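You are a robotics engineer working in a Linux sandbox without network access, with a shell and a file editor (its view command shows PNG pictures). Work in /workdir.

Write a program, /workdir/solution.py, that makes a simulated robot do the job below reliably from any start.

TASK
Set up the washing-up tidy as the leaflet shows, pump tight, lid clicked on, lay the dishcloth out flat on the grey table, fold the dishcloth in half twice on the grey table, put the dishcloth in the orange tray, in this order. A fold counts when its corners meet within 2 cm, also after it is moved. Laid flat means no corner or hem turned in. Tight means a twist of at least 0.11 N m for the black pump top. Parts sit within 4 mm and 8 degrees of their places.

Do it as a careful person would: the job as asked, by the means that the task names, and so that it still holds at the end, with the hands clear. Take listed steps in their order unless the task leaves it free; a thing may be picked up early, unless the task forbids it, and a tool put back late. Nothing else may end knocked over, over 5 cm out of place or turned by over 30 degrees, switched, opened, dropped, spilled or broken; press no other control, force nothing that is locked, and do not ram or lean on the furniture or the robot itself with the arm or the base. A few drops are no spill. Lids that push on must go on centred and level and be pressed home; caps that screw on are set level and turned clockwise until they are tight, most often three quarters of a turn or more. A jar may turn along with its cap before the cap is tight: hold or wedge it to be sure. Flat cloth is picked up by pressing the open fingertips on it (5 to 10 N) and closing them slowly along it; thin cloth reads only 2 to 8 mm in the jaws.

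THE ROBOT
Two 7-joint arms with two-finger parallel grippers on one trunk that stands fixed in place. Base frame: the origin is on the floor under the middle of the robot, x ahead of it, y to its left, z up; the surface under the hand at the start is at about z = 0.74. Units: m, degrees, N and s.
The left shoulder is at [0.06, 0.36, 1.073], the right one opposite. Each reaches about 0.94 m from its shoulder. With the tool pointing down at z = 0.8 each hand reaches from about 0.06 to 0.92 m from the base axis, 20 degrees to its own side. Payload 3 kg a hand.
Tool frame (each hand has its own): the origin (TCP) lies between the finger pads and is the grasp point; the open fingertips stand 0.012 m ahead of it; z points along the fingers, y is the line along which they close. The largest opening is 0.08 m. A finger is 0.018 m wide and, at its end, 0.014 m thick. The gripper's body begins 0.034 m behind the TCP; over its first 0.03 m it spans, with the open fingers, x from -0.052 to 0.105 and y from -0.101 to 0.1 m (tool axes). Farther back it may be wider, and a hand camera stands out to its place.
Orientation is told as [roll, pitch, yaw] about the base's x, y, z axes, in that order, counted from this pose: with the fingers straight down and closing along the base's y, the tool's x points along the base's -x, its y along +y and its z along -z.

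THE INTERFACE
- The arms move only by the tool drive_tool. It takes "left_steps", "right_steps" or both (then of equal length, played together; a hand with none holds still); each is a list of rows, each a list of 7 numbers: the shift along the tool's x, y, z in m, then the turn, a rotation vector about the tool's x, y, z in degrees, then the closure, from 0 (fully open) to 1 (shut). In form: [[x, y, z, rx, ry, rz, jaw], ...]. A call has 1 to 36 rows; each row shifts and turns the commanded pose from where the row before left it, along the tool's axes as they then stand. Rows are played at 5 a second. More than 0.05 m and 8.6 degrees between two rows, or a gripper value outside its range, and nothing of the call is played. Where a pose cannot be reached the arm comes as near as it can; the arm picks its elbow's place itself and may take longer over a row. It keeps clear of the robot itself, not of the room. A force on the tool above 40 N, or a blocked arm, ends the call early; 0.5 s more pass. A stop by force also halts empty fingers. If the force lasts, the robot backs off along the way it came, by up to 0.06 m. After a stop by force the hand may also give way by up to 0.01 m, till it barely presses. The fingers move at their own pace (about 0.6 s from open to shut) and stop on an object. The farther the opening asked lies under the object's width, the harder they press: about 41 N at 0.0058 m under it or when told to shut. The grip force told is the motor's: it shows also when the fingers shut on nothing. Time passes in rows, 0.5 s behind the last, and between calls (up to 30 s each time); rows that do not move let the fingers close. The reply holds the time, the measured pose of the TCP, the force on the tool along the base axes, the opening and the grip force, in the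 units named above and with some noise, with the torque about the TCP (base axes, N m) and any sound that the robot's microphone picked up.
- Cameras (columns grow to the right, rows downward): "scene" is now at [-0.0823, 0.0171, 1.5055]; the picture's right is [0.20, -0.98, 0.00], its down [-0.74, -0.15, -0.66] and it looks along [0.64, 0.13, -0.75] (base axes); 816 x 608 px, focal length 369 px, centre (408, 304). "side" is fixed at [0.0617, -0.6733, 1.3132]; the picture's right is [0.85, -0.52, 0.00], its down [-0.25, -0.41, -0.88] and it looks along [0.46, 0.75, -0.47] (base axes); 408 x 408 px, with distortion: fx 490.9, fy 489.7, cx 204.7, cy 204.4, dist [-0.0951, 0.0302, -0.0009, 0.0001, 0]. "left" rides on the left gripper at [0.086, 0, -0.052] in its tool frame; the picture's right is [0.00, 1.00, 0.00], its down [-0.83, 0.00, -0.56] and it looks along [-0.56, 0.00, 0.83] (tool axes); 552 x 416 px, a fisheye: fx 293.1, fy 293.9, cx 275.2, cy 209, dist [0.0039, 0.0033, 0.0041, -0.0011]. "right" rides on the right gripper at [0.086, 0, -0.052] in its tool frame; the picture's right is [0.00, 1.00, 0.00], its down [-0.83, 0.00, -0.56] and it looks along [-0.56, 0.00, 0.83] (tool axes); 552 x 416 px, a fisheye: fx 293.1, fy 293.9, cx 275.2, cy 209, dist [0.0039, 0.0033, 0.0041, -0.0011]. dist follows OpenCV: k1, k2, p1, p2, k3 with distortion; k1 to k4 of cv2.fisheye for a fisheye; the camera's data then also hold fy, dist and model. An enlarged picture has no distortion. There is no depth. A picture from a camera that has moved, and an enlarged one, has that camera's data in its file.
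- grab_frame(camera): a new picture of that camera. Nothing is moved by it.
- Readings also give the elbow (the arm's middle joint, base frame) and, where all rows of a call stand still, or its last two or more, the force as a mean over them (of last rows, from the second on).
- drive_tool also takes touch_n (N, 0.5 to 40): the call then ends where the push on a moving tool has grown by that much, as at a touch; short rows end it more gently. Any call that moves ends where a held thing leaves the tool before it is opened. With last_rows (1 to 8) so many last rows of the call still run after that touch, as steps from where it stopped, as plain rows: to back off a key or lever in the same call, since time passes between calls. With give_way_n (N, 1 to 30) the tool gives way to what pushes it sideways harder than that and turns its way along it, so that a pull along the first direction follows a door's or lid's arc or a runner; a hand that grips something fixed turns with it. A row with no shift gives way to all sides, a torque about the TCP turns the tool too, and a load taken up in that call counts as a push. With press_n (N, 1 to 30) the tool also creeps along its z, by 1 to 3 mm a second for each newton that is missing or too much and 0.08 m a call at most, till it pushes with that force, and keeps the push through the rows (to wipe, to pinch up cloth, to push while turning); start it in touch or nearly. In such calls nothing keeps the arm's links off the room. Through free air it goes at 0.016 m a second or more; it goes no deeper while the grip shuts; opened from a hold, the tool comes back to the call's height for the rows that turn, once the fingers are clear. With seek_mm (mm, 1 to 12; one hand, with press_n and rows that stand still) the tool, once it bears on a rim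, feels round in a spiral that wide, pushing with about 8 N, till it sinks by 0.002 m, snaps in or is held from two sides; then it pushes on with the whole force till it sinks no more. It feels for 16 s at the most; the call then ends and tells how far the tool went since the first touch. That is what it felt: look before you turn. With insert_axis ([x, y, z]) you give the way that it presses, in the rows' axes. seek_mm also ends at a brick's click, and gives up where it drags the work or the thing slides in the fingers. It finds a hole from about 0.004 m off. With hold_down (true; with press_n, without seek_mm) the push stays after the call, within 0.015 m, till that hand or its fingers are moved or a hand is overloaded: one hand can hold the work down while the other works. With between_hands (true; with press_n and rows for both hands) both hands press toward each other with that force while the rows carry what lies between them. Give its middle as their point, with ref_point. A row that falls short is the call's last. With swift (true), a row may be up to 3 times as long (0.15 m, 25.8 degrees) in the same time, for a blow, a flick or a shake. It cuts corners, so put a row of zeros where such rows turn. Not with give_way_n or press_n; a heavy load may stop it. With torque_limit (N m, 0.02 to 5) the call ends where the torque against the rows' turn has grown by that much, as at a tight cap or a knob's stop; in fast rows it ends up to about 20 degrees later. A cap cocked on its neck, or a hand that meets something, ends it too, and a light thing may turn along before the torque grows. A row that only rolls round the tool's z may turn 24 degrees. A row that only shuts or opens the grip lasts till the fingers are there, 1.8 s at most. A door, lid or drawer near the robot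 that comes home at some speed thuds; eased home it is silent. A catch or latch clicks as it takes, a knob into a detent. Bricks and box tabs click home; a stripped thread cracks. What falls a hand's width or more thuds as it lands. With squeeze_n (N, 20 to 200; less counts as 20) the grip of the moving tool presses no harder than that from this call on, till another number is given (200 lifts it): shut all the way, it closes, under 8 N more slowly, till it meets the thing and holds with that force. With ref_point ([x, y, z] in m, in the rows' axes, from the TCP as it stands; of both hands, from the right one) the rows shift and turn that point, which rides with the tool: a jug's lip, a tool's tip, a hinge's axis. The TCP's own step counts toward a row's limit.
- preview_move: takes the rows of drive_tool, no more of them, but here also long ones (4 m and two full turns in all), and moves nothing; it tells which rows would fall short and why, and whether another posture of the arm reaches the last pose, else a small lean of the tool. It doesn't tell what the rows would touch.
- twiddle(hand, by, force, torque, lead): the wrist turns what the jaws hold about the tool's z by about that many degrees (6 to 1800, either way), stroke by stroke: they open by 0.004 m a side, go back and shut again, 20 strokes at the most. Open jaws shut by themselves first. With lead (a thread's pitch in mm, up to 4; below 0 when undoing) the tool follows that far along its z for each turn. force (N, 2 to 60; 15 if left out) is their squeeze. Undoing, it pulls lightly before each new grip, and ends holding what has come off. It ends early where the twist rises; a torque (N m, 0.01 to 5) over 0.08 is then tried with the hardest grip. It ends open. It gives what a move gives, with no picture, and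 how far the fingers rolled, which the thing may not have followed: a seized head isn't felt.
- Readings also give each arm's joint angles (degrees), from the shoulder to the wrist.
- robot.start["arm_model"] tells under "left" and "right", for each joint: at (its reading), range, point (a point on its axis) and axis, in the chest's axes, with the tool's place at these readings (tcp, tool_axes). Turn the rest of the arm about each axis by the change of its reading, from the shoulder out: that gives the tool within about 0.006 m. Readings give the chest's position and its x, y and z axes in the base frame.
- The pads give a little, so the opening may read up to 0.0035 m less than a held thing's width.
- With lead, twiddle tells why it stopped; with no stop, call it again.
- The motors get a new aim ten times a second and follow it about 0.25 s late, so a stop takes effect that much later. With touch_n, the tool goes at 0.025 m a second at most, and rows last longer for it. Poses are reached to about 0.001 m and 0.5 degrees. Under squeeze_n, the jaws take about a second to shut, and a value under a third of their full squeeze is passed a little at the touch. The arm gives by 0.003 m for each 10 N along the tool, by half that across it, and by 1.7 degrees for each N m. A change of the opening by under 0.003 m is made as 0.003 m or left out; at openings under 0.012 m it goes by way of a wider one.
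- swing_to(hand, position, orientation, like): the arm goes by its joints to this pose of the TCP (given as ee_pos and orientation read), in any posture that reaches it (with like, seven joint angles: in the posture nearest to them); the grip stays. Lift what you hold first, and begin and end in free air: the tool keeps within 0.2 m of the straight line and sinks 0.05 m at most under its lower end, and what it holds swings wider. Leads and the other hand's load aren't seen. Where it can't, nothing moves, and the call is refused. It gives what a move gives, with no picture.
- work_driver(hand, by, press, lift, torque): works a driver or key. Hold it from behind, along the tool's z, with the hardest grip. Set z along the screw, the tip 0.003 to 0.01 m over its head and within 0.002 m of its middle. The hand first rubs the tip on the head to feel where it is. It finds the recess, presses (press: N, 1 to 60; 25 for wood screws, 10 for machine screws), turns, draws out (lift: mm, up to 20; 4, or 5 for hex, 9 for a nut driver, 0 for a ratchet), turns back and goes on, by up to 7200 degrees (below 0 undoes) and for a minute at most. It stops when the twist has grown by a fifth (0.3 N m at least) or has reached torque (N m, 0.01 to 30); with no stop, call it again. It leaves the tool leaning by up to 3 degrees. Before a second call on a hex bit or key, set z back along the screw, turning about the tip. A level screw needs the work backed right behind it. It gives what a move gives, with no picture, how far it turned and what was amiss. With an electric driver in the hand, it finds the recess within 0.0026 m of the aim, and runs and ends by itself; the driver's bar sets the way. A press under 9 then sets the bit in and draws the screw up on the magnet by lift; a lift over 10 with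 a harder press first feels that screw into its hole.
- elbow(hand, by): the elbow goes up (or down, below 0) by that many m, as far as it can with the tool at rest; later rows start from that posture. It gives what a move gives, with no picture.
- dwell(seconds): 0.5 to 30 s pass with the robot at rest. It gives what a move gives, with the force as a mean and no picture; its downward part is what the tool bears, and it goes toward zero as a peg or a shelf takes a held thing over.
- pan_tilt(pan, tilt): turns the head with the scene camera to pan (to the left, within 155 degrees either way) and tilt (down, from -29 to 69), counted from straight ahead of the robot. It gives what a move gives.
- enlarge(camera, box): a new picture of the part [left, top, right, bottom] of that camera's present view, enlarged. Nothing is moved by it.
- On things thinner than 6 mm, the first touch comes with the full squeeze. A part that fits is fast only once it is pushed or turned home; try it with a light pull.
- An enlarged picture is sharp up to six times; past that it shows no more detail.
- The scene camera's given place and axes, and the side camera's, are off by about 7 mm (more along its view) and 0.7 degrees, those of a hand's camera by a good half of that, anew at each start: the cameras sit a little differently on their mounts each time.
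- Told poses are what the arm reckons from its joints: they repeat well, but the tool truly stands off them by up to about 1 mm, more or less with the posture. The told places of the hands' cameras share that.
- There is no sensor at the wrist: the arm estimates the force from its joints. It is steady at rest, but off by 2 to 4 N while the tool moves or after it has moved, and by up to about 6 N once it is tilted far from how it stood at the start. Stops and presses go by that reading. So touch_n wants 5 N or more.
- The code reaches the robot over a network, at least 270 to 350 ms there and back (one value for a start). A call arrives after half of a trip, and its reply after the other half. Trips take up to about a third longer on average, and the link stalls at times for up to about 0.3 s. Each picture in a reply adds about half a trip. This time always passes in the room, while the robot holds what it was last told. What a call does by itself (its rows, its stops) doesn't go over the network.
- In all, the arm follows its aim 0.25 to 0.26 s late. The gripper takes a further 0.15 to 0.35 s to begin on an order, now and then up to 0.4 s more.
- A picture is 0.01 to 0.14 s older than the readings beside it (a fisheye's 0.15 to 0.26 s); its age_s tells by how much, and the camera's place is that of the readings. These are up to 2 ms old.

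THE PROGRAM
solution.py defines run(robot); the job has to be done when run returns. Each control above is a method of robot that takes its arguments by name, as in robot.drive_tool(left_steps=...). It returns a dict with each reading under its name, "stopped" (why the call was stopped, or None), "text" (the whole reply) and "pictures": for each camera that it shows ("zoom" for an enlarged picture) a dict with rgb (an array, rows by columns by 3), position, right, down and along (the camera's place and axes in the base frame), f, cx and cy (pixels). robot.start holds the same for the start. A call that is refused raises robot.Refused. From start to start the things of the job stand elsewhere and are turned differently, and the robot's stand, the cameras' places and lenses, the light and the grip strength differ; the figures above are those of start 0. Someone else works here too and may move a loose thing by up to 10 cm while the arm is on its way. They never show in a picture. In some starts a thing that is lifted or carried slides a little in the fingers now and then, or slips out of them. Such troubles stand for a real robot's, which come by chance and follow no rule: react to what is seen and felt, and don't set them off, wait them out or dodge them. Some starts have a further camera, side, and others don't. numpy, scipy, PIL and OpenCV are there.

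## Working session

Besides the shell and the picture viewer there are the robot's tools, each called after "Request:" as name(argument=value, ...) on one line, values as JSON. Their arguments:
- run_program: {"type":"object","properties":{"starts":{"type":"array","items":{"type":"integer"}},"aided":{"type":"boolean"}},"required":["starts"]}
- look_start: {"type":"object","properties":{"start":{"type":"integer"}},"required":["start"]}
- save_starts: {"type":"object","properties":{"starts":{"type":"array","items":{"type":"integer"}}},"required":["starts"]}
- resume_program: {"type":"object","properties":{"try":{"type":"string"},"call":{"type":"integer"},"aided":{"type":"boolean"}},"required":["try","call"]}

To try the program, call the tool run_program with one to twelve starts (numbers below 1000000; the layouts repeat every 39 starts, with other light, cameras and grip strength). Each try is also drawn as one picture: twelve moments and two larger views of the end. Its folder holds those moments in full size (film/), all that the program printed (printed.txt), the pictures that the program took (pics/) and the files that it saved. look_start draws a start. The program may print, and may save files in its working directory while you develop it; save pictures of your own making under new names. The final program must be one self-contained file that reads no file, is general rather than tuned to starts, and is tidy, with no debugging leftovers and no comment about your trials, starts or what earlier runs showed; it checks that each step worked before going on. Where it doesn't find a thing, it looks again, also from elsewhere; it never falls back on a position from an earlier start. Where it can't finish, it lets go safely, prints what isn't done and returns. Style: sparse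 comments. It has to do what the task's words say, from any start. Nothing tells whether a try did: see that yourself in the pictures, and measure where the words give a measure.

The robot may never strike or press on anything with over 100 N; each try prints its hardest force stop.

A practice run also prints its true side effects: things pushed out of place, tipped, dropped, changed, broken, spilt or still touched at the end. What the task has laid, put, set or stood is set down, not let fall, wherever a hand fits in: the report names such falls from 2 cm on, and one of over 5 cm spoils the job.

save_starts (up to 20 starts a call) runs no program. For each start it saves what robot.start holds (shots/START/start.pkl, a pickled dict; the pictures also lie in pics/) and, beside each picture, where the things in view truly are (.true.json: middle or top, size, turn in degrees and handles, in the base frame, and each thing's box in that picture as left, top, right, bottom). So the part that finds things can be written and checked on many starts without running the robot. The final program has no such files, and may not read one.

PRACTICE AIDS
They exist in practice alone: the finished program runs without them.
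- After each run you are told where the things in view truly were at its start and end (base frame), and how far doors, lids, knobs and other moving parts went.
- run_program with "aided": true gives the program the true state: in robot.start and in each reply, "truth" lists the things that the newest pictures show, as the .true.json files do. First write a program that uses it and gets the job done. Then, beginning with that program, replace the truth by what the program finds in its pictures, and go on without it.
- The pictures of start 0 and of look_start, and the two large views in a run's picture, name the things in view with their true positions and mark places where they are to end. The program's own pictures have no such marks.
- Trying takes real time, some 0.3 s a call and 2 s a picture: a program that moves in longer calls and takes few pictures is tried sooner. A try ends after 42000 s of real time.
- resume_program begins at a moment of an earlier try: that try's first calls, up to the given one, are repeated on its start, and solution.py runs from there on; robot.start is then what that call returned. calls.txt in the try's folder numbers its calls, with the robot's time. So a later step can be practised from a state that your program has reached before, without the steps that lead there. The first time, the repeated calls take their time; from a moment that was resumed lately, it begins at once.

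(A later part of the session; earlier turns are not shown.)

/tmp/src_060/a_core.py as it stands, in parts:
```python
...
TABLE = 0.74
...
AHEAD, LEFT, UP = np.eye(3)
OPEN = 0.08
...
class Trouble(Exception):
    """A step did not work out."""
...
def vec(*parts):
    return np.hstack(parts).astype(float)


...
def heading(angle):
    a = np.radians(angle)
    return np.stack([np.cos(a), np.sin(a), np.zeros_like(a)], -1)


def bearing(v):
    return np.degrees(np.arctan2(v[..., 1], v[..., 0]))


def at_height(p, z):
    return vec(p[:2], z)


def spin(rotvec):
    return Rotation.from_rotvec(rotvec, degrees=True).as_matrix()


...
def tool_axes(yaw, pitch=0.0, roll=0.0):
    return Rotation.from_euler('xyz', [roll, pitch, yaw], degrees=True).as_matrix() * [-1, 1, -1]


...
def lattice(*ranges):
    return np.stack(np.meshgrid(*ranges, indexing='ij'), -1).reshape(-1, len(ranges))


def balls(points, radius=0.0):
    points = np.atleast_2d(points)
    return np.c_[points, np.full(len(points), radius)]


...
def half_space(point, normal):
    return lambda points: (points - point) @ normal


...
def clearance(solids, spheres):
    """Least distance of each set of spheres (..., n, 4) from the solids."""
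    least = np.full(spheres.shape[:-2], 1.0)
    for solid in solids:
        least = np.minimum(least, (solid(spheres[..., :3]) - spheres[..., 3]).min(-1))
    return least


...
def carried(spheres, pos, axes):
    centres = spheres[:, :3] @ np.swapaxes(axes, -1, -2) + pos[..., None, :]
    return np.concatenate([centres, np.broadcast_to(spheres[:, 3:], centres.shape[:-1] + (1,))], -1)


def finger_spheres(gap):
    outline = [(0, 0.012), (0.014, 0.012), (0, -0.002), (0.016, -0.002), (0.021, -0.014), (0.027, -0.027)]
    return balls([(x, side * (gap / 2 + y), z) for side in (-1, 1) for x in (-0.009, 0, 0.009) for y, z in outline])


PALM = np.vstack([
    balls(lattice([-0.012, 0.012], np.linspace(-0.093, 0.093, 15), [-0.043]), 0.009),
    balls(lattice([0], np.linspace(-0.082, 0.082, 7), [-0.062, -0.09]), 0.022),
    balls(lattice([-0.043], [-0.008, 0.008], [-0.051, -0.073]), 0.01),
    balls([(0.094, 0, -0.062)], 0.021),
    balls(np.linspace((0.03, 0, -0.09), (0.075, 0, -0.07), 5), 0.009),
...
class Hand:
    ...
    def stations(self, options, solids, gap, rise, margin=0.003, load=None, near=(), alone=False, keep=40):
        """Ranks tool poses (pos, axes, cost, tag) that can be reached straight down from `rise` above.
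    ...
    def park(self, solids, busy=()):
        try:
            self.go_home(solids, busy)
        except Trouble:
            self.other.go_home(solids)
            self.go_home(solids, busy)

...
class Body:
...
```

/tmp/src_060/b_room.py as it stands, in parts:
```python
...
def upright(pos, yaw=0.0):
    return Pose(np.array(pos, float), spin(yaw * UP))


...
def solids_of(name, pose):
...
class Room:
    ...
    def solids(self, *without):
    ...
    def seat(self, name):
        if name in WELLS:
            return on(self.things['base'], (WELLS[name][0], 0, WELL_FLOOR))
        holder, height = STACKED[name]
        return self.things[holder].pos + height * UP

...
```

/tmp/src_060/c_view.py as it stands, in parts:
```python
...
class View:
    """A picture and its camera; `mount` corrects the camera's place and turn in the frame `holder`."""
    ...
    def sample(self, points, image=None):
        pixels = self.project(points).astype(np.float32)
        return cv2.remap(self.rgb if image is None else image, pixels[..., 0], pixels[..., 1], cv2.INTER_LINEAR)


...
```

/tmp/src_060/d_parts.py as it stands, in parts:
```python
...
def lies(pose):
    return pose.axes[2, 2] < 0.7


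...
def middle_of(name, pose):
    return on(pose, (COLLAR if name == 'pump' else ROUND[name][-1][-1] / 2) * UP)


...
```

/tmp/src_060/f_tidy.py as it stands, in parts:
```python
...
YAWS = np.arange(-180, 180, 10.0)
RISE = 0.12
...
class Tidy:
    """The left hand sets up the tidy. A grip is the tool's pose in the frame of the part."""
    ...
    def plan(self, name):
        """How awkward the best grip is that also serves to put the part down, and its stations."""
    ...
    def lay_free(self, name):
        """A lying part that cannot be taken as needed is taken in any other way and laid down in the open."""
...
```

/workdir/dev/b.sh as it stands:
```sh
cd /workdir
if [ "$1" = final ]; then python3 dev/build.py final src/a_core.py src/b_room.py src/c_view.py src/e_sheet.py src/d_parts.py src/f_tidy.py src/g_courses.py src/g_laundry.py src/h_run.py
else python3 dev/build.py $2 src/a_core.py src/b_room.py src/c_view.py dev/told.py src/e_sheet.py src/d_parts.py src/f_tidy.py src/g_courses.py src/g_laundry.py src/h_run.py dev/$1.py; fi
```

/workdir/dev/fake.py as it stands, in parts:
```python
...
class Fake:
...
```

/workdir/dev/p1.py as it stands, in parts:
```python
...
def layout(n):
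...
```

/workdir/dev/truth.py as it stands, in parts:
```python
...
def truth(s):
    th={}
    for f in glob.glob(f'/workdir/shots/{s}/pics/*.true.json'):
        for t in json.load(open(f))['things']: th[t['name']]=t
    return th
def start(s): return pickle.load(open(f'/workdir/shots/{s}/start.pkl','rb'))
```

View /workdir/pics/m060.png

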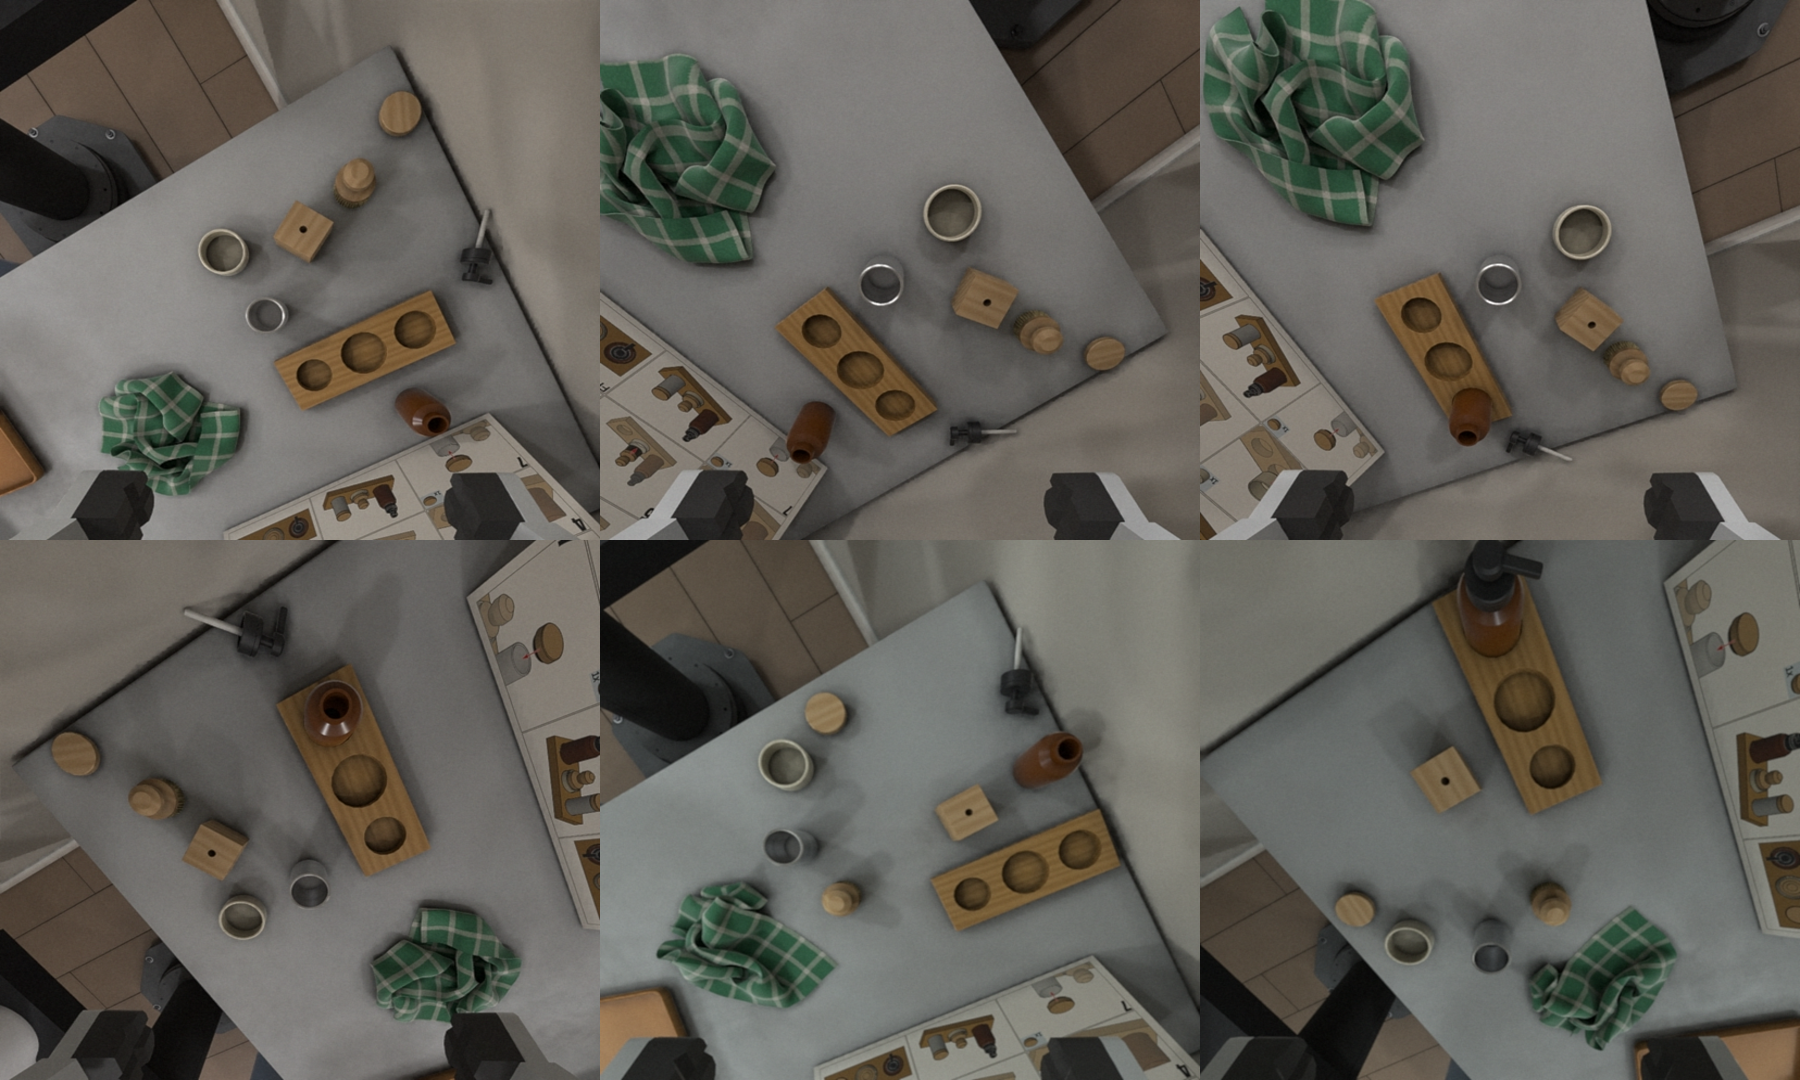

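```bash
cd /workdir; ls runs/060_start31/pics | head -30; ls runs/060_start31/pics | wc -l; cat runs/060_start31/pics/$(ls runs/060_start31/pics | grep json | head -1); sed -n 1,40p runs/060_start31/calls.txt | cut -c1-220; cat dev/truth.py
```

```text
000_left.json
000_left.png
000_right.json
000_right.png
000_scene.json
000_scene.png
000_side.json
000_side.png
004_zoom.json
004_zoom.png
006_zoom.json
006_zoom.png
009_zoom.json
009_zoom.png
012_zoom.json
012_zoom.png
015_zoom.json
015_zoom.png
017_zoom.json
017_zoom.png
022_left.json
022_left.png
030_left.json
030_left.png
039_left.json
039_left.png
058_zoom.json
058_zoom.png
060_zoom.json
060_zoom.png
242
{"position": [0.3254, 0.501, 1.0405], "right": [-0.0013, 1.0, -0.0007], "down": [0.8266, 0.0015, 0.5629], "along": [0.5629, 0.0002, -0.8266], "f": 293.1, "cx": 275.2, "cy": 209.0, "fy": 293.9, "dist": [0.0039, 0.0033, 0.0041, -0.0011], "model": "fisheye", "age_s": 0.191}1 2.7 s swing_to
2 5.2 s swing_to
3 5.5 s enlarge
4 7.7 s swing_to
5 8.0 s enlarge
6 11.0 s swing_to
7 11.3 s enlarge
8 16.4 s swing_to
9 16.7 s enlarge
10 41.3 s swing_to
11 41.6 s enlarge
12 43.6 s swing_to
13 43.9 s enlarge
14 45.6 s drive_tool
15 47.7 s swing_to
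16 50.5 s drive_tool
17 50.8 s grab_frame
18 52.0 s drive_tool
19 55.2 s drive_tool
20 57.2 s drive_tool
21 59.2 s drive_tool
22 61.2 s swing_to
23 61.5 s grab_frame
24 62.8 s drive_tool
25 67.3 s drive_tool
26 69.5 s drive_tool
27 70.6 s drive_tool
28 71.8 s drive_tool
29 73.4 s drive_tool
30 73.7 s grab_frame
31 76.6 s drive_tool
32 78.5 s swing_to
33 81.3 s swing_to
34 83.1 s swing_to
35 86.8 s drive_tool
36 93.1 s drive_tool
37 94.1 s drive_tool
38 96.9 s drive_tool
39 98.7 s drive_tool
40 99.7 s drive_tool
import json,glob,pickle,numpy as np
def truth(s):
    th={}
    for f in glob.glob(f'/workdir/shots/{s}/pics/*.true.json'):
        for t in json.load(open(f))['things']: th[t['name']]=t
    return th
def start(s): return pickle.load(open(f'/workdir/shots/{s}/start.pkl','rb'))
```

View /workdir/shots/31/pics/000_left.png

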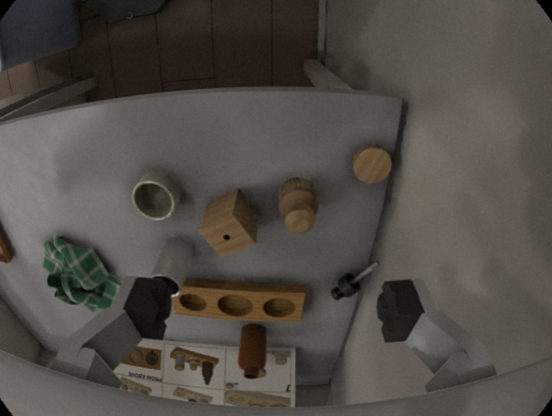

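View /workdir/shots/31/pics/000_scene.png

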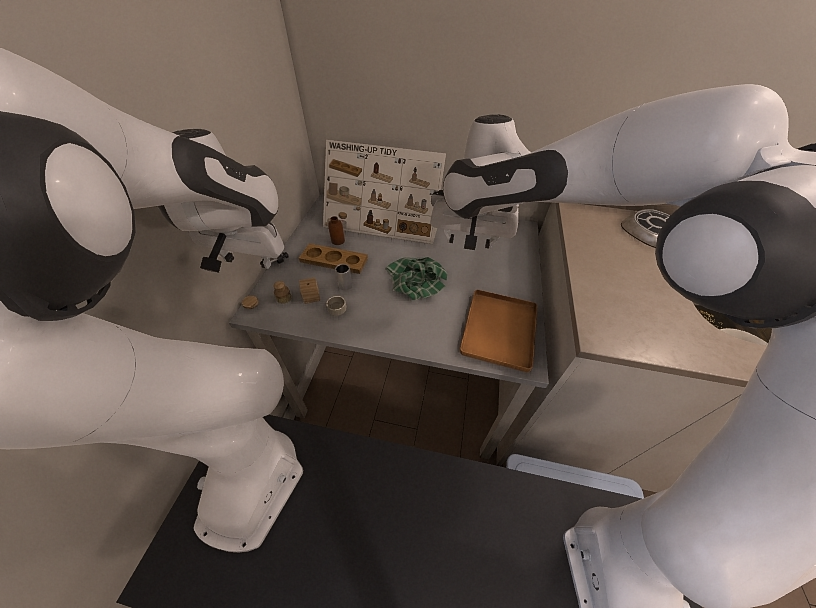

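```bash
cd /workdir; sh dev/b.sh r_mix mod >/dev/null; sh dev/b.sh final >/dev/null; cd dev; cat > w1.py <<'E'
from fake import *
from PIL import Image
ims=[]
for n in (31,33,0,5,12,20):
    S=start(n); T=truth(n); t=T['grey table']['top']; edge=t[1]+0.445; front=t[0]-0.3525
    v=View(S['pictures']['left'])
    xs=np.linspace(front-0.2,front+0.2,300); ys=edge+np.linspace(0.15,-0.15,300)
    g=np.stack(np.meshgrid(xs[::-1],ys,indexing='ij'),-1); g=np.concatenate([g,0*g[...,:1]],-1)
    im=np.clip(v.sample(g)*1.8,0,255).astype(np.uint8)
    im[::6,150]=(255,0,0); im[::6,100]=(0,255,0)
    print(n,round(edge,3),v.pos)
    ims.append(im)
Image.fromarray(np.hstack(ims)).save('../pics/w1.png')
E
python3 w1.py
```

```text
31 0.635 [0.3254 0.501  1.0405]
33 0.535 [0.4104 0.3953 1.0895]
0 0.585 [0.3886 0.4278 1.0481]
5 0.585 [0.3696 0.3612 1.0702]
12 0.535 [0.4491 0.3581 1.0913]
20 0.535 [0.4516 0.4057 1.0375]
```

View /workdir/pics/w1.png

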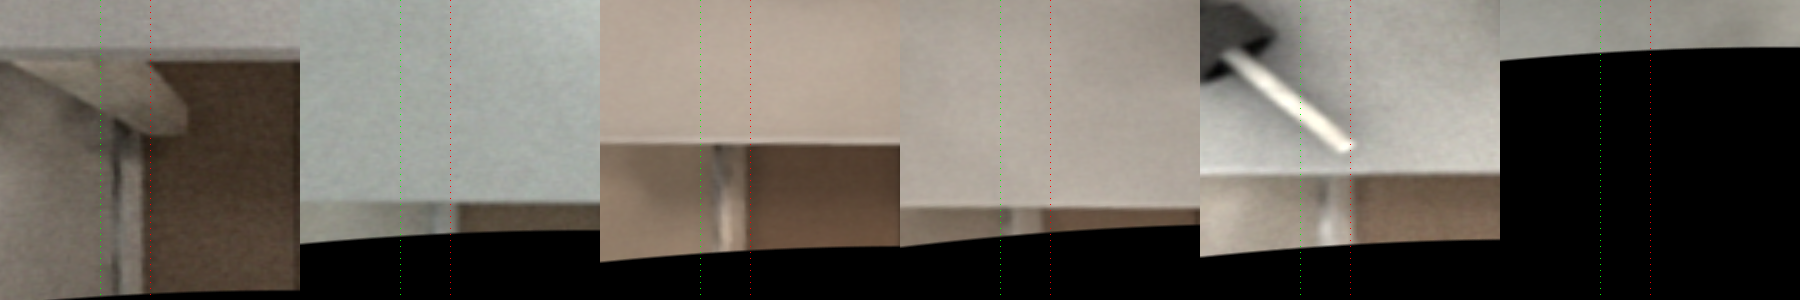

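```bash
cd /workdir/dev; sed -n '/^def lying/,/^def settle/p;/^def settle/,/^def light_steps/p' ../src/d_parts.py; grep -n "^def \|^class " ../src/d_parts.py | sed -n 10,30p; cat q1.py | head -30; cat > w2.py <<'E'
from p1 import *
mod.trace=lambda *a:None
for n in range(39):
    room=layout(n); s=''
    for k,p in room.things.items():
        if k in('tray','block'): continue
        m=middle_of(k,p) if k!='base' else room.seat('bottle')
        d=room.wall+0.006-m[1]
        if d<0.1: s+=' %s %.3f%s'%(k,d,' lying %.0f'%bearing(p.axes[:,2]) if lies(p) else '')
    print(n,s)
E
python3 w2.py
```

```text
def settle(name, sights, pose, reach, turn=0.0):
    """The pose nearby that fits best, and how well it fits."""
    random, pivot = np.random.default_rng(0), middle_of(name, upright(np.zeros(3))) if name == 'pump' or lies(pose) else np.zeros(3)
    name = guise(name, pose)
    spread, count = vec(reach, reach, turn), 500 if turn else 250
    tries = spread * random.uniform(-1, 1, (6 * count, 3))
    for _ in range(9):
        axes = spin(tries[:, 2:] * UP) @ pose.axes
        pos = on(pose, pivot) + tries * (1, 1, 0) - axes @ pivot
        fit = np.mean([sight.match(name, pos, axes) for sight in sights], 0)
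        best, spread = tries[np.argsort(-fit)[:10]], spread * 0.6
        tries = np.vstack([best, np.repeat(best, count // 10, 0) + spread * random.normal(0, 0.25, (count, 3))])
    return Pose(pos[fit.argmax()], axes[fit.argmax()]), fit.max()


def lies(pose):
    return pose.axes[2, 2] < 0.7


def guise(name, pose):
    """The entry of LOOKS that suits the pose."""
    if name == 'pump':
        return name if lies(pose) else 'pump head'
    return 'lying ' + name if lies(pose) else name


def middle_of(name, pose):
    return on(pose, (COLLAR if name == 'pump' else ROUND[name][-1][-1] / 2) * UP)


def toppled(name, middle, yaw):
    """A round part on its side, with its top toward `yaw`."""
    return Pose(at_height(middle, TABLE + ROUND[name][0][0]) - ROUND[name][-1][-1] / 2 * heading(yaw), spin(yaw * UP) @ spin([0, 90, 0]))


def lying(collar, yaw, side, tipped):
def lying(collar, yaw, side, tipped):
    """A pump with its head toward `yaw` and its spout to one side; it rests on its collar or has tipped onto its head."""
    """A pump with its head toward `yaw` and its spout to one side; it rests on its collar or has tipped onto its head."""
    tilt, roll, height = (107.3, 78, 0.0188) if tipped else (90, 66, 0.017)
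    tilt, roll, height = (107.3, 78, 0.0188) if tipped else (90, 66, 0.017)
    axes = spin(yaw * UP) @ spin([0, tilt, 0]) @ spin(side * roll * UP)
    axes = spin(yaw * UP) @ spin([0, tilt, 0]) @ spin(side * roll * UP)
    return Pose(at_height(collar, TABLE + height) - COLLAR * axes[:, 2], axes)
    return Pose(at_height(collar, TABLE + height) - COLLAR * axes[:, 2], axes)




def light_steps(sight, start, across, along):
def light_steps(sight, start, across, along):
    """Places on a line over the table top, and how the light rises there on most lines beside it."""
    places = start + np.arange(0, 0.34, 0.0005)[:, None] * across
    light = np.median(sight.sample(places[:, None] + np.linspace(0, 1, 60)[:, None] * along, sight.maps['light']), 1)
    return places, ndimage.gaussian_filter1d(light, 2, order=1)


class Eyes:
    """Finds things with the left hand's camera."""

    def __init__(self, body, room):
        self.body, self.room, self.hand = body, room, body.left
        self.mount, self.grey, self.fits, self.surveyed = np.zeros(6), None, {}, None

    def look(self, wide=False):
        reply = self.body.call('grab_frame', camera='left') if wide else self.body.call('enlarge', camera='left', box=[110, 0, 440, 295])
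        picture = reply['pictures']['left' if wide else 'zoom']
        if self.grey is None:
            self.grey = table_shade(View(picture))
        return Sight(picture, self.hand.axes, self.mount, self.grey)

    def visit(self, target, distance, leans=(0, 10, 20), yaws=np.arange(-180, 180, 15.0)):
        solids = self.room.solids()
        self.hand.other.park(solids)
        self.hand.swing(self.hand.stations(viewpoints(target, distance, leans, yaws), solids, self.hand.gap, 0.0), solids)
        return self.look()

    def explore(self):
        """Finds the table and all that is on it, and how the camera sits on its mount."""
        room = self.room
        first = self.visit(vec(0.48, 0.3, TABLE), 0.5, yaws=(0, -15, 15))
        self.find_edges(first)
        self.survey(calibrate=True)
        first.correct(self.mount)
        self.find_edges(first)
        self.find_tray()
        self.find_cloth(vec(room.front + 0.26, room.wall - 0.5, TABLE))

    def find_edges(self, sight):
        places, rise = light_steps(sight, vec(STAND + 0.015, 0.05, TABLE), heading(0), vec(0, 0.45, 0))
        steps = np.flatnonzero((rise > 0.035) & (rise == ndimage.maximum_filter1d(rise, 21)))
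        if not len(steps):
            raise Trouble('the front edge of the table is not in view')
        self.room.front = places[steps[-1], 0]
        places, rise = light_steps(sight, vec(self.room.front + 0.02, 0.42, TABLE), heading(90), vec(0.25, 0, 0))
        self.room.wall = places[rise.argmin(), 1] + 0.01
        log('edges %.4f %.4f' % (self.room.front, self.room.wall))  #DEV

    def find_tray(self):
        room = self.room
        places = [vec(room.front + x, room.wall - y, TABLE) for x, y in ((0.24, 0.72), (0.42, 0.76), (0.2, 0.6))]
        places.insert(0, room.things['tray'].pos if 'tray' in room.things else places[0])
        for centre, yaw in zip(places, (-45, 0, -30, -60)):
            sight = self.visit(centre, 0.5, (0, 10, 20, 30, 40, 50), yaw + np.array([0, 15, -15, 30, -30]))
            pose, fit = settle('tray', [sight], scan('tray', [sight], centre, 0.2, spin(YAW_STEPS['tray'][:, None] * UP), slack=0.002)[0], 0.006, 4)
            told('tray', pose, fit)  #DEV
            if fit > LEAST_FIT['tray']:
                room.things['tray'] = pose
                return pose
        raise Trouble('the tray is not in view')

    def find_cloth(self, centre):
        room = self.room
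        places = [centre] + [vec(room.front + x, room.wall - y, TABLE) for y in (0.55, 0.75, 0.3) for x in (0.3, 0.05)]
        for _ in range(8):
            centre = places.pop(0) if places else centre
            try:
                outline = Outline(self.visit(centre, 0.47, (0, 10, 20, 30)), centre)
            except Trouble:
                continue
            room.cloth = outline.spheres()
            told_cloth(outline)  #DEV
            if outline.whole:
                return outline
            places.insert(0, outline.centre)
        raise Trouble('cannot find the dishcloth')

    def survey(self, calibrate=False):
        """Finds the base and the parts that are not yet in it, from three sides."""
        room, self.fits = self.room, {}
        lost = [name for name in ('base', 'bottle', 'dish', 'tin', 'lid', 'block', 'brush', 'pump') if name not in room.fitted]
        for inset, yaws in ((0.25, (0, 80, -150)), (0.4, (-45, 45, -110)), (0.18, (-20, 110, -90))):
            centre, sights = vec(room.front + 0.23, room.wall - inset, TABLE), []
            for distance, leans, yaw in zip((0.5, 0.46, 0.46), ((0, 10, 20), (15, 5, 25), (10, 0, 20)), yaws):
                try:
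                    sights.append(self.visit(centre, distance, leans, yaw + np.array([0, 15, -15, 30, -30])))
                except Trouble:
                    continue
            if len(sights) < 1 + calibrate:
                continue
            if calibrate:
                self.find_parts(sights, lost, centre)
                self.calibrate(sights)
            for sight in sights * bool(room.lifted):
                sight.overlook(vec(room.front, room.wall - 0.7, TABLE), vec(room.front, room.wall, TABLE))
            lost, calibrate, self.surveyed = self.find_parts(sights, lost, centre), False, (sights, centre)
            if not lost:
                break
            if room.lifted:
                room.lifted.update(lost)
        if lost:
            raise Trouble('cannot find the ' + ', '.join(lost))
        for name in CUPS:
            if lies(room.things[name]):
                self.find_mouth(name, sights)

    def find_mouth(self, name, sights):
        """Looks closer at a lying cup, and tells its dark mouth from its bottom."""
        cup, depth = self.room.things[name], ROUND[name][0][-1]
        with suppress(Trouble):
            sights = sights + [self.visit(middle_of(name, cup), 0.35)]
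        cup = settle(name, sights, cup, 0.01, 40)[0]
        told(name, cup, 9)  #DEV
        middle, yaws = middle_of(name, cup), bearing(cup.axes[:, 2]) + np.array([0, 180])
        facing = lambda sight, yaw: unit(sight.pos - middle - depth / 2 * heading(yaw)) @ heading(yaw)
        with suppress(Trouble):
            sights = sights + [self.visit(middle, 0.3, (45, 35, 25, 15), lattice(yaws, (0, 20, -20, 40, -40)).sum(1))]
        sight, yaw = max(((sight, yaw) for sight in sights for yaw in yaws), key=lambda view: facing(*view))
        light = lambda radius: sight.sample(on(toppled(name, middle, yaw), hoop(radius, depth))[None], sight.maps['light']).mean()
        log('   mouth light %.2f rim %.2f at %.0f facing %.2f' % (light(0.006), light(0.0265) - light(0.019), yaw, facing(sight, yaw)))  #DEV
        closed = light(0.006) > -0.8 if name == 'tin' else light(0.0265) - light(0.019) < 0.18
        self.room.things[name] = toppled(name, middle, yaw + 180 * closed)

    def find_parts(self, sights, names, centre):
        """Searches round `centre`; gives the names of the things that do not show."""
        room, lost = self.room, []
        taken = [half_space(vec(room.front, 0, 0), AHEAD), half_space(vec(0, room.wall, 0), -LEFT)]
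        taken += [solid for name, pose in room.things.items() if name not in names + room.fitted for solid in solids_of(name, pose)]
        for name in names:
            found = [settle(name, sights, guess, 0.008 + 0.004 * lies(guess), {'base': 4, 'block': 10, 'pump': 20}.get(name, 15 * lies(guess)))
                     for guess in self.guesses(name, sights, centre, taken)]
            hidden = [bool(room.fitted) if name == 'base' else name not in ('pump', 'dish') and pose.pos[2] > TABLE + 0.003 and not lies(pose)
                      for pose, _ in found]
            fits = [fit / LEAST_FIT[guise(name, pose)] / (0.65 if partly else 1) for (pose, fit), partly in zip(found, hidden)]
            if name in room.lifted or name == 'base': log('   guesses', [(guise(name, p), round(f, 2)) for p, f in found][:9])  #DEV
            pose, fit = found[np.argmax(fits)][0], max(fits)
            told(name, pose, fit)  #DEV
            if fit < 1 and name in PARTS and room.lifted:
                pose, fit = max((pose, fit), self.hunch(name, sights, centre), key=lambda find: find[1])
            if fit > min(self.fits.get(name, -9), 1):
                room.place(name, pose)
                self.fits[name] = fit
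            if fit > 0.8:
                taken += solids_of(name, pose)
            if fit <= 1:
                lost.append(name)
        return lost

    def guesses(self, name, sights, centre, taken):
        """Rough poses of a thing: where it stands or lies free, and in or on its seat."""
        room = self.room
        taken = taken + ([] if name == 'base' else [half_space((room.leaflet_foot() + 0.02) * AHEAD, -AHEAD)])
        if name == 'pump':
            turns = [lying(centre, yaw, side, False).axes for yaw in range(0, 360, 15) for side in (1, -1)]
            rough = scan(name, sights, centre, 0.31, turns, taken, 0.017, 0.004)[0]
            poses = [lying(on(rough, COLLAR * UP), bearing(rough.axes[:, 2]), side, tipped) for side in (1, -1) for tipped in (False, True)]
            poses += [upright(room.things['block'].pos + 0.006 * UP, yaw) for yaw in range(0, 360, 40)]
        elif name == 'base' and room.fitted:
            known = room.things[name]
            poses = [known] + scan(name, sights, known.pos, 0.12, spin(np.arange(-40, 41, 4)[:, None] * UP) @ known.axes, taken)[:1]
        else:
            poses = scan(name, sights, centre, 0.29, spin(YAW_STEPS.get(name, np.zeros(1))[:, None] * UP), taken)[:2]
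        if name in room.lifted and name in PARTS:
            poses += [upright(room.seat(name) + high * UP, yaw) for high in (0, PARTS[name].rim)
                      for yaw in range(0, 360, 40 if name == 'pump' else 360)]
        if name in room.lifted and 'lying ' + name in LOOKS:
            turns = [toppled(name, centre, yaw).axes for yaw in range(0, 180 if name in CUPS else 360, 15)]
            rough = scan('lying ' + name, sights, centre, 0.31, turns, taken + [cluster(room.cloth)], ROUND[name][0][0], 0.004)
            ways = [(pose, 0) for pose in rough] if name in CUPS else [(rough[0], 0), (rough[0], 180)]
            poses += [toppled(name, middle_of(name, pose), bearing(pose.axes[:, 2]) + turn) for pose, turn in ways]
        return poses

    def hunch(self, name, sights, centre):
        """A rough pose of a part in an odd pose, mostly from its colour or from what it hides of the base; its fit stays under 1."""
        room, grid = self.room, ground_grid(centre, 0.33, 0.004)
        if name == 'tin':
            pose, fit = settle('upturned tin', sights, scan('upturned tin', sights, centre, 0.29, [np.eye(3)], room.solids(name)[1:])[0], 0.008)
            log('   UPTURNED', pose.pos, round(float(fit), 2))  #DEV
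            if fit > LEAST_FIT['upturned tin']:
                return pose, 0.99
        space = lambda solids: clearance(solids, balls(grid.reshape(-1, 3) + 0.012 * UP)[:, None]).reshape(grid.shape[:2])
        shows = lambda kind, z: np.min([sight.sample(grid + z * UP, sight.maps[kind]) for sight in sights], 0)
        free = (space(room.solids(name, 'base', 'cloth')[1:]) > 0.01) & (grid[..., 0] > room.front) & (grid[..., 0] < room.leaflet_foot() + 0.02)
        layers = [(space(solids_of('base', room.things['base'])) < -0.004) * shows('paler than the base', 0.026)]
        layers += [shows(HUES[name], z) for z in (0.015, 0.025, 0.035, 0.045) if name in HUES]
        layer = max((cv2.GaussianBlur(free * layer, (0, 0), 3) for layer in layers), key=np.max)
        patches = ndimage.label(layer > 0.6 * layer.max() - 1e-6)[0]
        points = grid[patches == patches.flat[layer.argmax()]]
        axes = spin(bearing(np.linalg.svd(points - points.mean(0), full_matrices=False)[2][0]) * UP) @ spin([0, 90, 0])
        log('   HUNCH', name, points.mean(0), 'along %.0f score %.2f' % (bearing(axes[:, 2]), layer.max()))  #DEV
        return Pose(points.mean(0) + 0.025 * UP - middle_of(name, Pose(np.zeros(3), axes)), axes), min(2 * layer.max(), 0.9 + 0.09 * layer.max())

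    def reconsider(self, name):
        """Goes by the hunch, if that is strong and tells something new."""
        known, (pose, fit) = self.room.things[name], self.hunch(name, *self.surveyed)
        elsewhere = norm((middle_of(name, pose) - middle_of(name, known))[:2]) > 0.025
        if fit > 0.9 and (elsewhere or name in WELLS and not lies(known) and known.pos[2] > TABLE + 0.003):
            self.room.things[name] = pose

    def calibrate(self, sights):
        """The mount for which all pictures agree on where the rims are."""
        things = self.room.things
        rims = {**{name + ' well': (upright(on(things['base'], (x, 0, 0))), 0.022) for name, (x, _) in WELLS.items()},
                **{name: (things[name], ROUND[name][-1][-1]) for name in ('bottle', 'dish', 'tin', 'lid')}}
        heights = np.array([TABLE + top for _, top in rims.values()])
        found = [[settle(name, [sight], pose, 0.012) for name, (pose, _) in rims.items()] for sight in sights]
        pixels = [sight.project(np.array([at_height(pose.pos, z) for (pose, _), z in zip(row, heights)])) for sight, row in zip(sights, found)]
        trust = np.array([[fit > LEAST_FIT.get(name, 0.4) for name, (_, fit) in zip(rims, row)] for row in found])[..., None] + 1e-6

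        def misfit(mount):
            for sight in sights:
                sight.correct(mount)
            places = np.array([sight.on_plane(p, heights)[:, :2] for sight, p in zip(sights, pixels)])
            spacing = (norm(places[:, 0] - places[:, 2]) - WELLS['tin'][0] + WELLS['bottle'][0]) * trust[:, 0, 0] * trust[:, 2, 0]
            return vec((trust * (places - (trust * places).sum(0) / trust.sum(0))).ravel() / 0.0004, spacing / 0.0002, mount / usual)

        usual = np.repeat([0.004, 0.4], 3)
        self.mount = least_squares(misfit, np.zeros(6), x_scale=usual, loss='soft_l1').x
        log('mount', self.mount * np.repeat([1000, 1], 3), 'rms %.2f' % np.sqrt(np.mean(misfit(self.mount) ** 2)), 'trusted', trust.sum().round())  #DEV
        for sight in sights:
            sight.correct(self.mount)

    def confirm(self, name, pose, reach=0.012, turn=0.0, share=1.0, sights=None):
        """The thing's pose, if it is about where it is expected."""
        found, fit = settle(name, sights or [self.look(wide=True)], pose, reach, turn)
        told(name, found, fit, pose)  #DEV
        if fit < share * LEAST_FIT[guise(name, pose)] or norm(found.pos - pose.pos) > 2 * reach:
            raise Trouble(f'the {name} is not where it was')
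        return found
109:def shades(rgb):
113:def table_shade(view):
121:class Sight(View):
155:def scan(name, sights, centre, half, turns, taken=(), lift=0.0, slack=0.006):
181:def settle(name, sights, pose, reach, turn=0.0):
196:def lies(pose):
200:def guise(name, pose):
207:def middle_of(name, pose):
211:def toppled(name, middle, yaw):
216:def lying(collar, yaw, side, tipped):
223:def light_steps(sight, start, across, along):
230:class Eyes:
from p1 import *
mod.trace=lambda *a:None
knuckles = balls(lattice([-0.009, 0, 0.009], [-0.029, 0.029], [-0.012, -0.018, -0.024]), 0.004)
fingers = np.vstack([finger_spheres(gap) for gap in (0.034, 0.046, 0.058)] + [knuckles, PALM])
pump=upright(vec(0,0,0))
for pitch in (0,8,15,-15,22,30,-30):
  for z in (0.065,0.068):
    free = clearance(solids_of('pump', pump)[-1:], carried(fingers, vec(0,0,z), spin(np.arange(0, 360, 5)[:, None] * UP) @ tool_axes(0,pitch))) > 0.001
    print('%4d'%pitch,z,''.join('#.'[int(f)] for f in free))
f=Fake(14); body=Body(f); room=Room(); room.front,room.wall=0.391,0.549
room.things['base']=upright(vec(.773,.391,TABLE),-101); room.things['block']=upright(vec(.631,.394,TABLE),-93)
room.things['tray']=upright(vec(.652,-.168,TABLE),-82)
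for n,p in dict(dish=(.486,.111),tin=(.578,.233),brush=(.474,.333),lid=(.556,.457)).items(): room.things[n]=upright(vec(p,TABLE))
for n in('bottle','pump'): room.things[n]=upright(room.seat(n))
job=Tidy(body,room,None); body.right.park(room.solids()); body.left.park(room.solids())
print(room.things['pump'].pos, room.leaflet_foot())
st=job.plan_strokes()
0  tin 0.080
1  tin 0.058 brush 0.083
2  bottle 0.097 tin 0.082
3  brush 0.060
4  dish 0.091
5  bottle 0.090 dish 0.083
6  bottle 0.033
7  tin 0.046
8  dish 0.090 brush 0.043 lid 0.094
9  bottle 0.049 brush 0.073 pump 0.077 lying -2
10 
11  tin 0.061
12  pump 0.097 lying 43
13  dish 0.077
14  dish 0.087 tin 0.080
15 
16 
17  bottle 0.093
18  brush 0.087
19  dish 0.090 brush 0.051 lid 0.053
20 
21  bottle 0.040 dish 0.074
22  base 0.095 lid 0.098
23  bottle 0.084
24 
25  pump 0.041 lying 134
26  dish 0.078 tin 0.076
27  bottle 0.037 tin 0.058
28  bottle 0.085 brush 0.097
29  bottle 0.090 lid 0.073
30  bottle 0.074
31  pump 0.044 lying -38 lid 0.046
32  dish 0.073
33  base 0.066 bottle 0.064 pump 0.044 lying -31
34  bottle 0.062
35  bottle 0.060 dish 0.077
36  dish 0.059 tin 0.071
37  pump 0.035 lying -173
38  base 0.091 dish 0.070
```

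Request:
look_start(start=33)

```text
t: 0.0
left_ee_pos: [0.4964, 0.3957, 1.0374]
left_orientation: [0.0, 0.0, 0.0]
left_ft_force: [0.0, 0.0, 0.0]
left_ft_torque: [0.0, 0.0, 0.0]
left_finger_gap: 0.0799
left_grasp_force: 0.1
left_joint angles: [-4.0, -16.6, -0.6, 141.9, -0.2, 54.6, -4.5]
left_elbow: [0.0489, 0.3601, 1.3989]
right_ee_pos: [0.5955, -0.0415, 1.076]
right_orientation: [0.0, 0.0, 0.0]
right_ft_force: [0.0, 0.0, 0.0]
right_ft_torque: [0.0, 0.0, 0.0]
right_finger_gap: 0.0799
right_grasp_force: 0.2
right_joint angles: [25.6, 12.9, 5.6, 101.0, -1.4, 66.2, 31.6]
right_elbow: [0.1923, -0.2881, 1.363]
chest position: [-0.0001, 0.0001, 1.073]
chest axes: [[1.0, -0.0002, 0.0], [0.0002, 1.0, 0.0], [0.0, 0.0, 1.0]]
head pan, tilt: [9.7, 49.3]
pictures: runs/062_start33/pics/000_scene.png, runs/062_start33/pics/000_right.png, runs/062_start33/pics/000_left.png, runs/062_start33/pics/000_side.png
```

View /workdir/runs/062_start33/pics/000_scene.png

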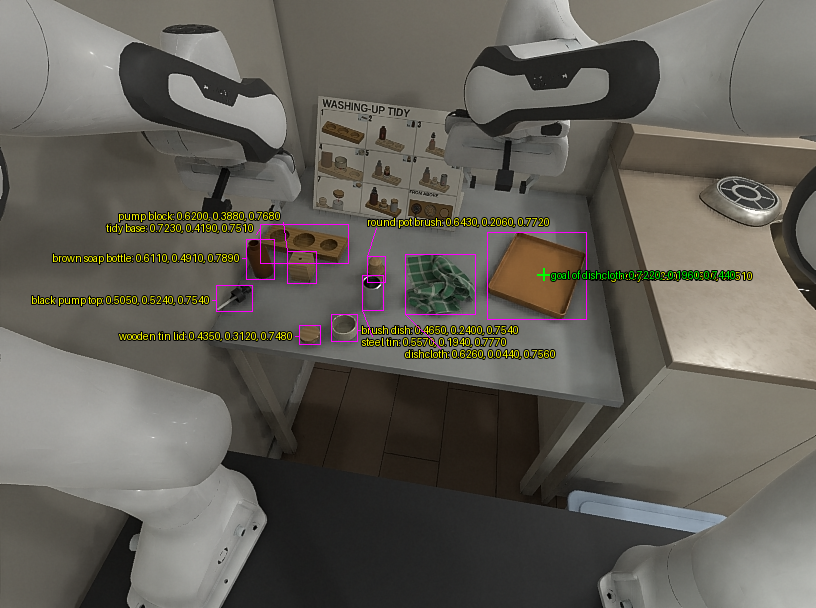

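```bash
cd /workdir/dev; cat > w3.py <<'E'
from p1 import *
mod.trace=lambda *a:None
knuckles = balls(lattice([-0.009, 0, 0.009], [-0.029, 0.029], [-0.012, -0.018, -0.024]), 0.004)
fingers = np.vstack([finger_spheres(gap) for gap in (0.034, 0.046, 0.058)] + [knuckles, PALM])
pump=upright(vec(0,0,0)); A=np.arange(0,360,5)
for pitch in (0,12,22,-22,32,42):
    free = clearance(solids_of('pump', pump)[-1:], carried(fingers, vec(0,0,0.065), spin(A[:, None] * UP) @ tool_axes(0,pitch))) > 0.001
    print('spout %4d'%pitch,''.join('#.'[int(f)] for f in free))
for d in (0.06,0.066,0.075,0.09,0.1):
  for pitch in (0,12,22,32,42,-22):
    c=clearance([half_space(vec(0,d,0),-LEFT)],carried(np.vstack([PALM,finger_spheres(OPEN)]),vec(0,0,0),spin(A[:,None]*UP)@tool_axes(0,pitch)))
    print('%.3f %4d'%(d,pitch),''.join('#.'[int(f>0.003)] for f in c),5*(c>0.003).sum())
E
python3 w3.py
```

```text
spout    0 ............#############.......................#############...........
spout   12 ..........##############.........................##############.........
spout   22 .........##############...........................##############........
spout  -22 ..............##############.................##############.............
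spout   32 ######################.............................#####################
spout   42 ########..###########...............................###########..#######
0.060    0 ##############.........################################################# 45
0.060   12 ######################################################################## 0
0.060   22 ######################################################################## 0
0.060   32 ######################################################################## 0
0.060   42 ##############################################.................######### 85
0.060  -22 ############.............############################################### 65
0.066    0 #############...........################################################ 55
0.066   12 ######################################################################## 0
0.066   22 ######################################################################## 0
0.066   32 ##############################################...###########...######### 30
0.066   42 #############################################...................######## 95
0.066  -22 ###########...............############################################## 75
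0.075    0 ############.............############################################### 65
0.075   12 ######################################################################## 0
0.075   22 #############################################..###############..######## 20
0.075   32 #############################################...................######## 95
0.075   42 ############################################.....................####### 105
0.075  -22 #########...................############################################ 95
0.090    0 #########...................############################################ 95
0.090   12 ############.....###.....##################.....#############.....###### 100
0.090   22 ###########################################.......................###### 115
0.090   32 ##########################################.........................##### 125
0.090   42 #########################################...........................#### 135
0.090  -22 #######.......................########################################## 115
0.100    0 ######.........................###########.....###############.....##### 175
0.100   12 ##########.................##############..........#######..........#### 185
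0.100   22 ########################################.............................### 145
0.100   32 #######################################...............................## 155
0.100   42 #######################################...............................## 155
0.100  -22 ####.............................####################################### 145
```

```bash
cd /workdir/dev; cat > w4.py <<'E'
from p1 import *
mod.trace=lambda *a:None
for n,dw in [(n,dw) for n in map(int,sys.argv[1:]) for dw in (0,0.005)]:
    f=Fake(n); body=Body(f); room=layout(n); room.wall+=dw; job=Tidy(body,room,None); h=body.left
    body.right.park(room.solids()); h.park(room.solids())
    room.things['bottle']=upright(room.seat('bottle')); room.fitted.append('bottle')
    pose=room.things['pump']; name='pump'
    print('=====',n,dw,middle_of(name,pose).round(3),'wall %.3f'%room.wall,'plan',job.plan('pump')[0])
    def pick(name,stations,width):
        print('   lay_free', width, [(round(s.cost,1),round(s.room,4),np.degrees(np.arccos(-s.axes[2,2])).round()) for s in stations[:3]]); raise Trouble()
    job.pick=pick
    with suppress(Trouble): job.lay_free('pump')
    for pitches in ((0,20,-20),(0,20,-20,35,-35,50,-50)):
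      for gap in (0.074,0.06):
        grips = lattice(YAWS, pitches, (0.018, 0.028, 0.04))
        options = [(at_height(middle_of(name, pose), TABLE + z), tool_axes(yaw, pitch), abs(pitch) / 15 + 60 * z 
                    + 15 * (heading(yaw + 90) @ pose.axes[:, 2]) ** 2, (yaw,pitch,z)) for yaw, pitch, z in grips]
        st=h.stations(options, room.solids(name, 'cloth'), gap, RISE, near=solids_of(name, pose))
        print('   rescue',gap,[(round(float(s.cost),1),round(float(s.room),4),tuple(map(float,s.tag))) for s in st[:12:4]])
E
python3 w4.py 31 33 25 37 2>&1 | grep -v PLAN; cd ..; grep -c . runs/060_start33/calls.txt; tail -3 runs/060_start33/calls.txt
```

```text
===== 31 0 [0.665 0.611 0.757] wall 0.649 plan 99
   lay_free 0.034 []
   rescue 0.074 [(14.8, 0.0031, (90.0, -20.0, 0.028)), (15.5, 0.0031, (90.0, -20.0, 0.04)), (16.7, 0.0036, (80.0, -20.0, 0.018))]
   rescue 0.06 [(14.8, 0.0031, (90.0, -20.0, 0.028)), (15.5, 0.0031, (90.0, -20.0, 0.04)), (16.7, 0.0036, (80.0, -20.0, 0.018))]
   rescue 0.074 [(14.8, 0.0031, (90.0, -20.0, 0.028)), (15.5, 0.0031, (90.0, -20.0, 0.04)), (16.7, 0.0036, (80.0, -20.0, 0.018))]
   rescue 0.06 [(14.8, 0.0031, (90.0, -20.0, 0.028)), (15.5, 0.0031, (90.0, -20.0, 0.04)), (16.7, 0.0036, (80.0, -20.0, 0.018))]
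===== 31 0.005 [0.665 0.611 0.757] wall 0.654 plan 99
   lay_free 0.034 []
   rescue 0.074 [(14.8, 0.0031, (90.0, -20.0, 0.028)), (15.5, 0.0031, (90.0, -20.0, 0.04)), (16.3, 0.0091, (80.0, -20.0, 0.028))]
   rescue 0.06 [(14.8, 0.0031, (90.0, -20.0, 0.028)), (15.5, 0.0031, (90.0, -20.0, 0.04)), (16.3, 0.0091, (80.0, -20.0, 0.028))]
   rescue 0.074 [(14.8, 0.0031, (90.0, -20.0, 0.028)), (15.5, 0.0031, (90.0, -20.0, 0.04)), (16.3, 0.0091, (80.0, -20.0, 0.028))]
   rescue 0.06 [(14.8, 0.0031, (90.0, -20.0, 0.028)), (15.5, 0.0031, (90.0, -20.0, 0.04)), (16.3, 0.0091, (80.0, -20.0, 0.028))]
===== 33 0 [0.513 0.511 0.757] wall 0.549 plan 99
   lay_free 0.04 [(np.float64(5.9), np.float64(0.0078), np.float64(30.0)), (np.float64(6.5), np.float64(0.0041), np.float64(30.0))]
   rescue 0.074 [(13.4, 0.0036, (100.0, -20.0, 0.018)), (14.8, 0.0042, (100.0, -20.0, 0.028)), (17.0, 0.0052, (90.0, -20.0, 0.028))]
   rescue 0.06 [(13.4, 0.0036, (100.0, -20.0, 0.018)), (14.8, 0.0042, (100.0, -20.0, 0.028)), (17.0, 0.0052, (90.0, -20.0, 0.028))]
   rescue 0.074 [(13.0, 0.0051, (-70.0, 50.0, 0.028)), (13.3, 0.0051, (-70.0, 50.0, 0.028)), (13.5, 0.0039, (110.0, -35.0, 0.028))]
   rescue 0.06 [(11.3, 0.0032, (-60.0, 50.0, 0.028)), (11.6, 0.0032, (-60.0, 50.0, 0.028)), (12.0, 0.0032, (-60.0, 50.0, 0.04))]
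===== 33 0.005 [0.513 0.511 0.757] wall 0.554 plan 99
   lay_free 0.04 [(np.float64(5.7), np.float64(0.009), np.float64(30.0)), (np.float64(5.8), np.float64(0.0083), np.float64(30.0)), (np.float64(6.2), np.float64(0.0054), np.float64(30.0))]
   rescue 0.074 [(10.9, 0.0036, (110.0, -20.0, 0.018)), (13.4, 0.0036, (100.0, -20.0, 0.018)), (14.4, 0.0036, (100.0, -20.0, 0.018))]
   rescue 0.06 [(10.9, 0.0036, (110.0, -20.0, 0.018)), (13.4, 0.0036, (100.0, -20.0, 0.018)), (14.4, 0.0036, (100.0, -20.0, 0.018))]
   rescue 0.074 [(10.9, 0.0036, (110.0, -20.0, 0.018)), (11.2, 0.0047, (-60.0, 50.0, 0.028)), (11.4, 0.0034, (-60.0, 50.0, 0.018))]
   rescue 0.06 [(10.3, 0.0082, (-60.0, 50.0, 0.028)), (10.8, 0.0082, (-60.0, 50.0, 0.04)), (11.3, 0.0034, (-60.0, 50.0, 0.018))]
===== 25 0 [0.415 0.514 0.757] wall 0.549 plan 99
   lay_free 0.034 []
   rescue 0.074 []
   rescue 0.06 []
   rescue 0.074 []
   rescue 0.06 []
===== 25 0.005 [0.415 0.514 0.757] wall 0.554 plan 99
   lay_free 0.034 []
   rescue 0.074 [(11.3, 0.0036, (100.0, -20.0, 0.018)), (14.7, 0.0071, (90.0, -20.0, 0.028)), (18.9, 0.0061, (80.0, -20.0, 0.04))]
   rescue 0.06 [(11.3, 0.0036, (100.0, -20.0, 0.018)), (14.7, 0.0071, (90.0, -20.0, 0.028)), (18.9, 0.0061, (80.0, -20.0, 0.04))]
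   rescue 0.074 [(11.3, 0.0036, (100.0, -20.0, 0.018)), (14.7, 0.0071, (90.0, -20.0, 0.028)), (17.6, 0.0036, (80.0, -20.0, 0.018))]
   rescue 0.06 [(11.3, 0.0036, (100.0, -20.0, 0.018)), (14.7, 0.0071, (90.0, -20.0, 0.028)), (17.6, 0.0036, (80.0, -20.0, 0.018))]
===== 37 0 [0.491 0.52  0.757] wall 0.549 plan 99
   lay_free 0.034 []
   rescue 0.074 []
   rescue 0.06 []
   rescue 0.074 []
   rescue 0.06 []
===== 37 0.005 [0.491 0.52  0.757] wall 0.554 plan 99
   lay_free 0.034 []
   rescue 0.074 []
   rescue 0.06 []
   rescue 0.074 []
   rescue 0.06 []
246
244 518.3 s drive_tool
245 519.3 s drive_tool
246 522.6 s swing_to
```

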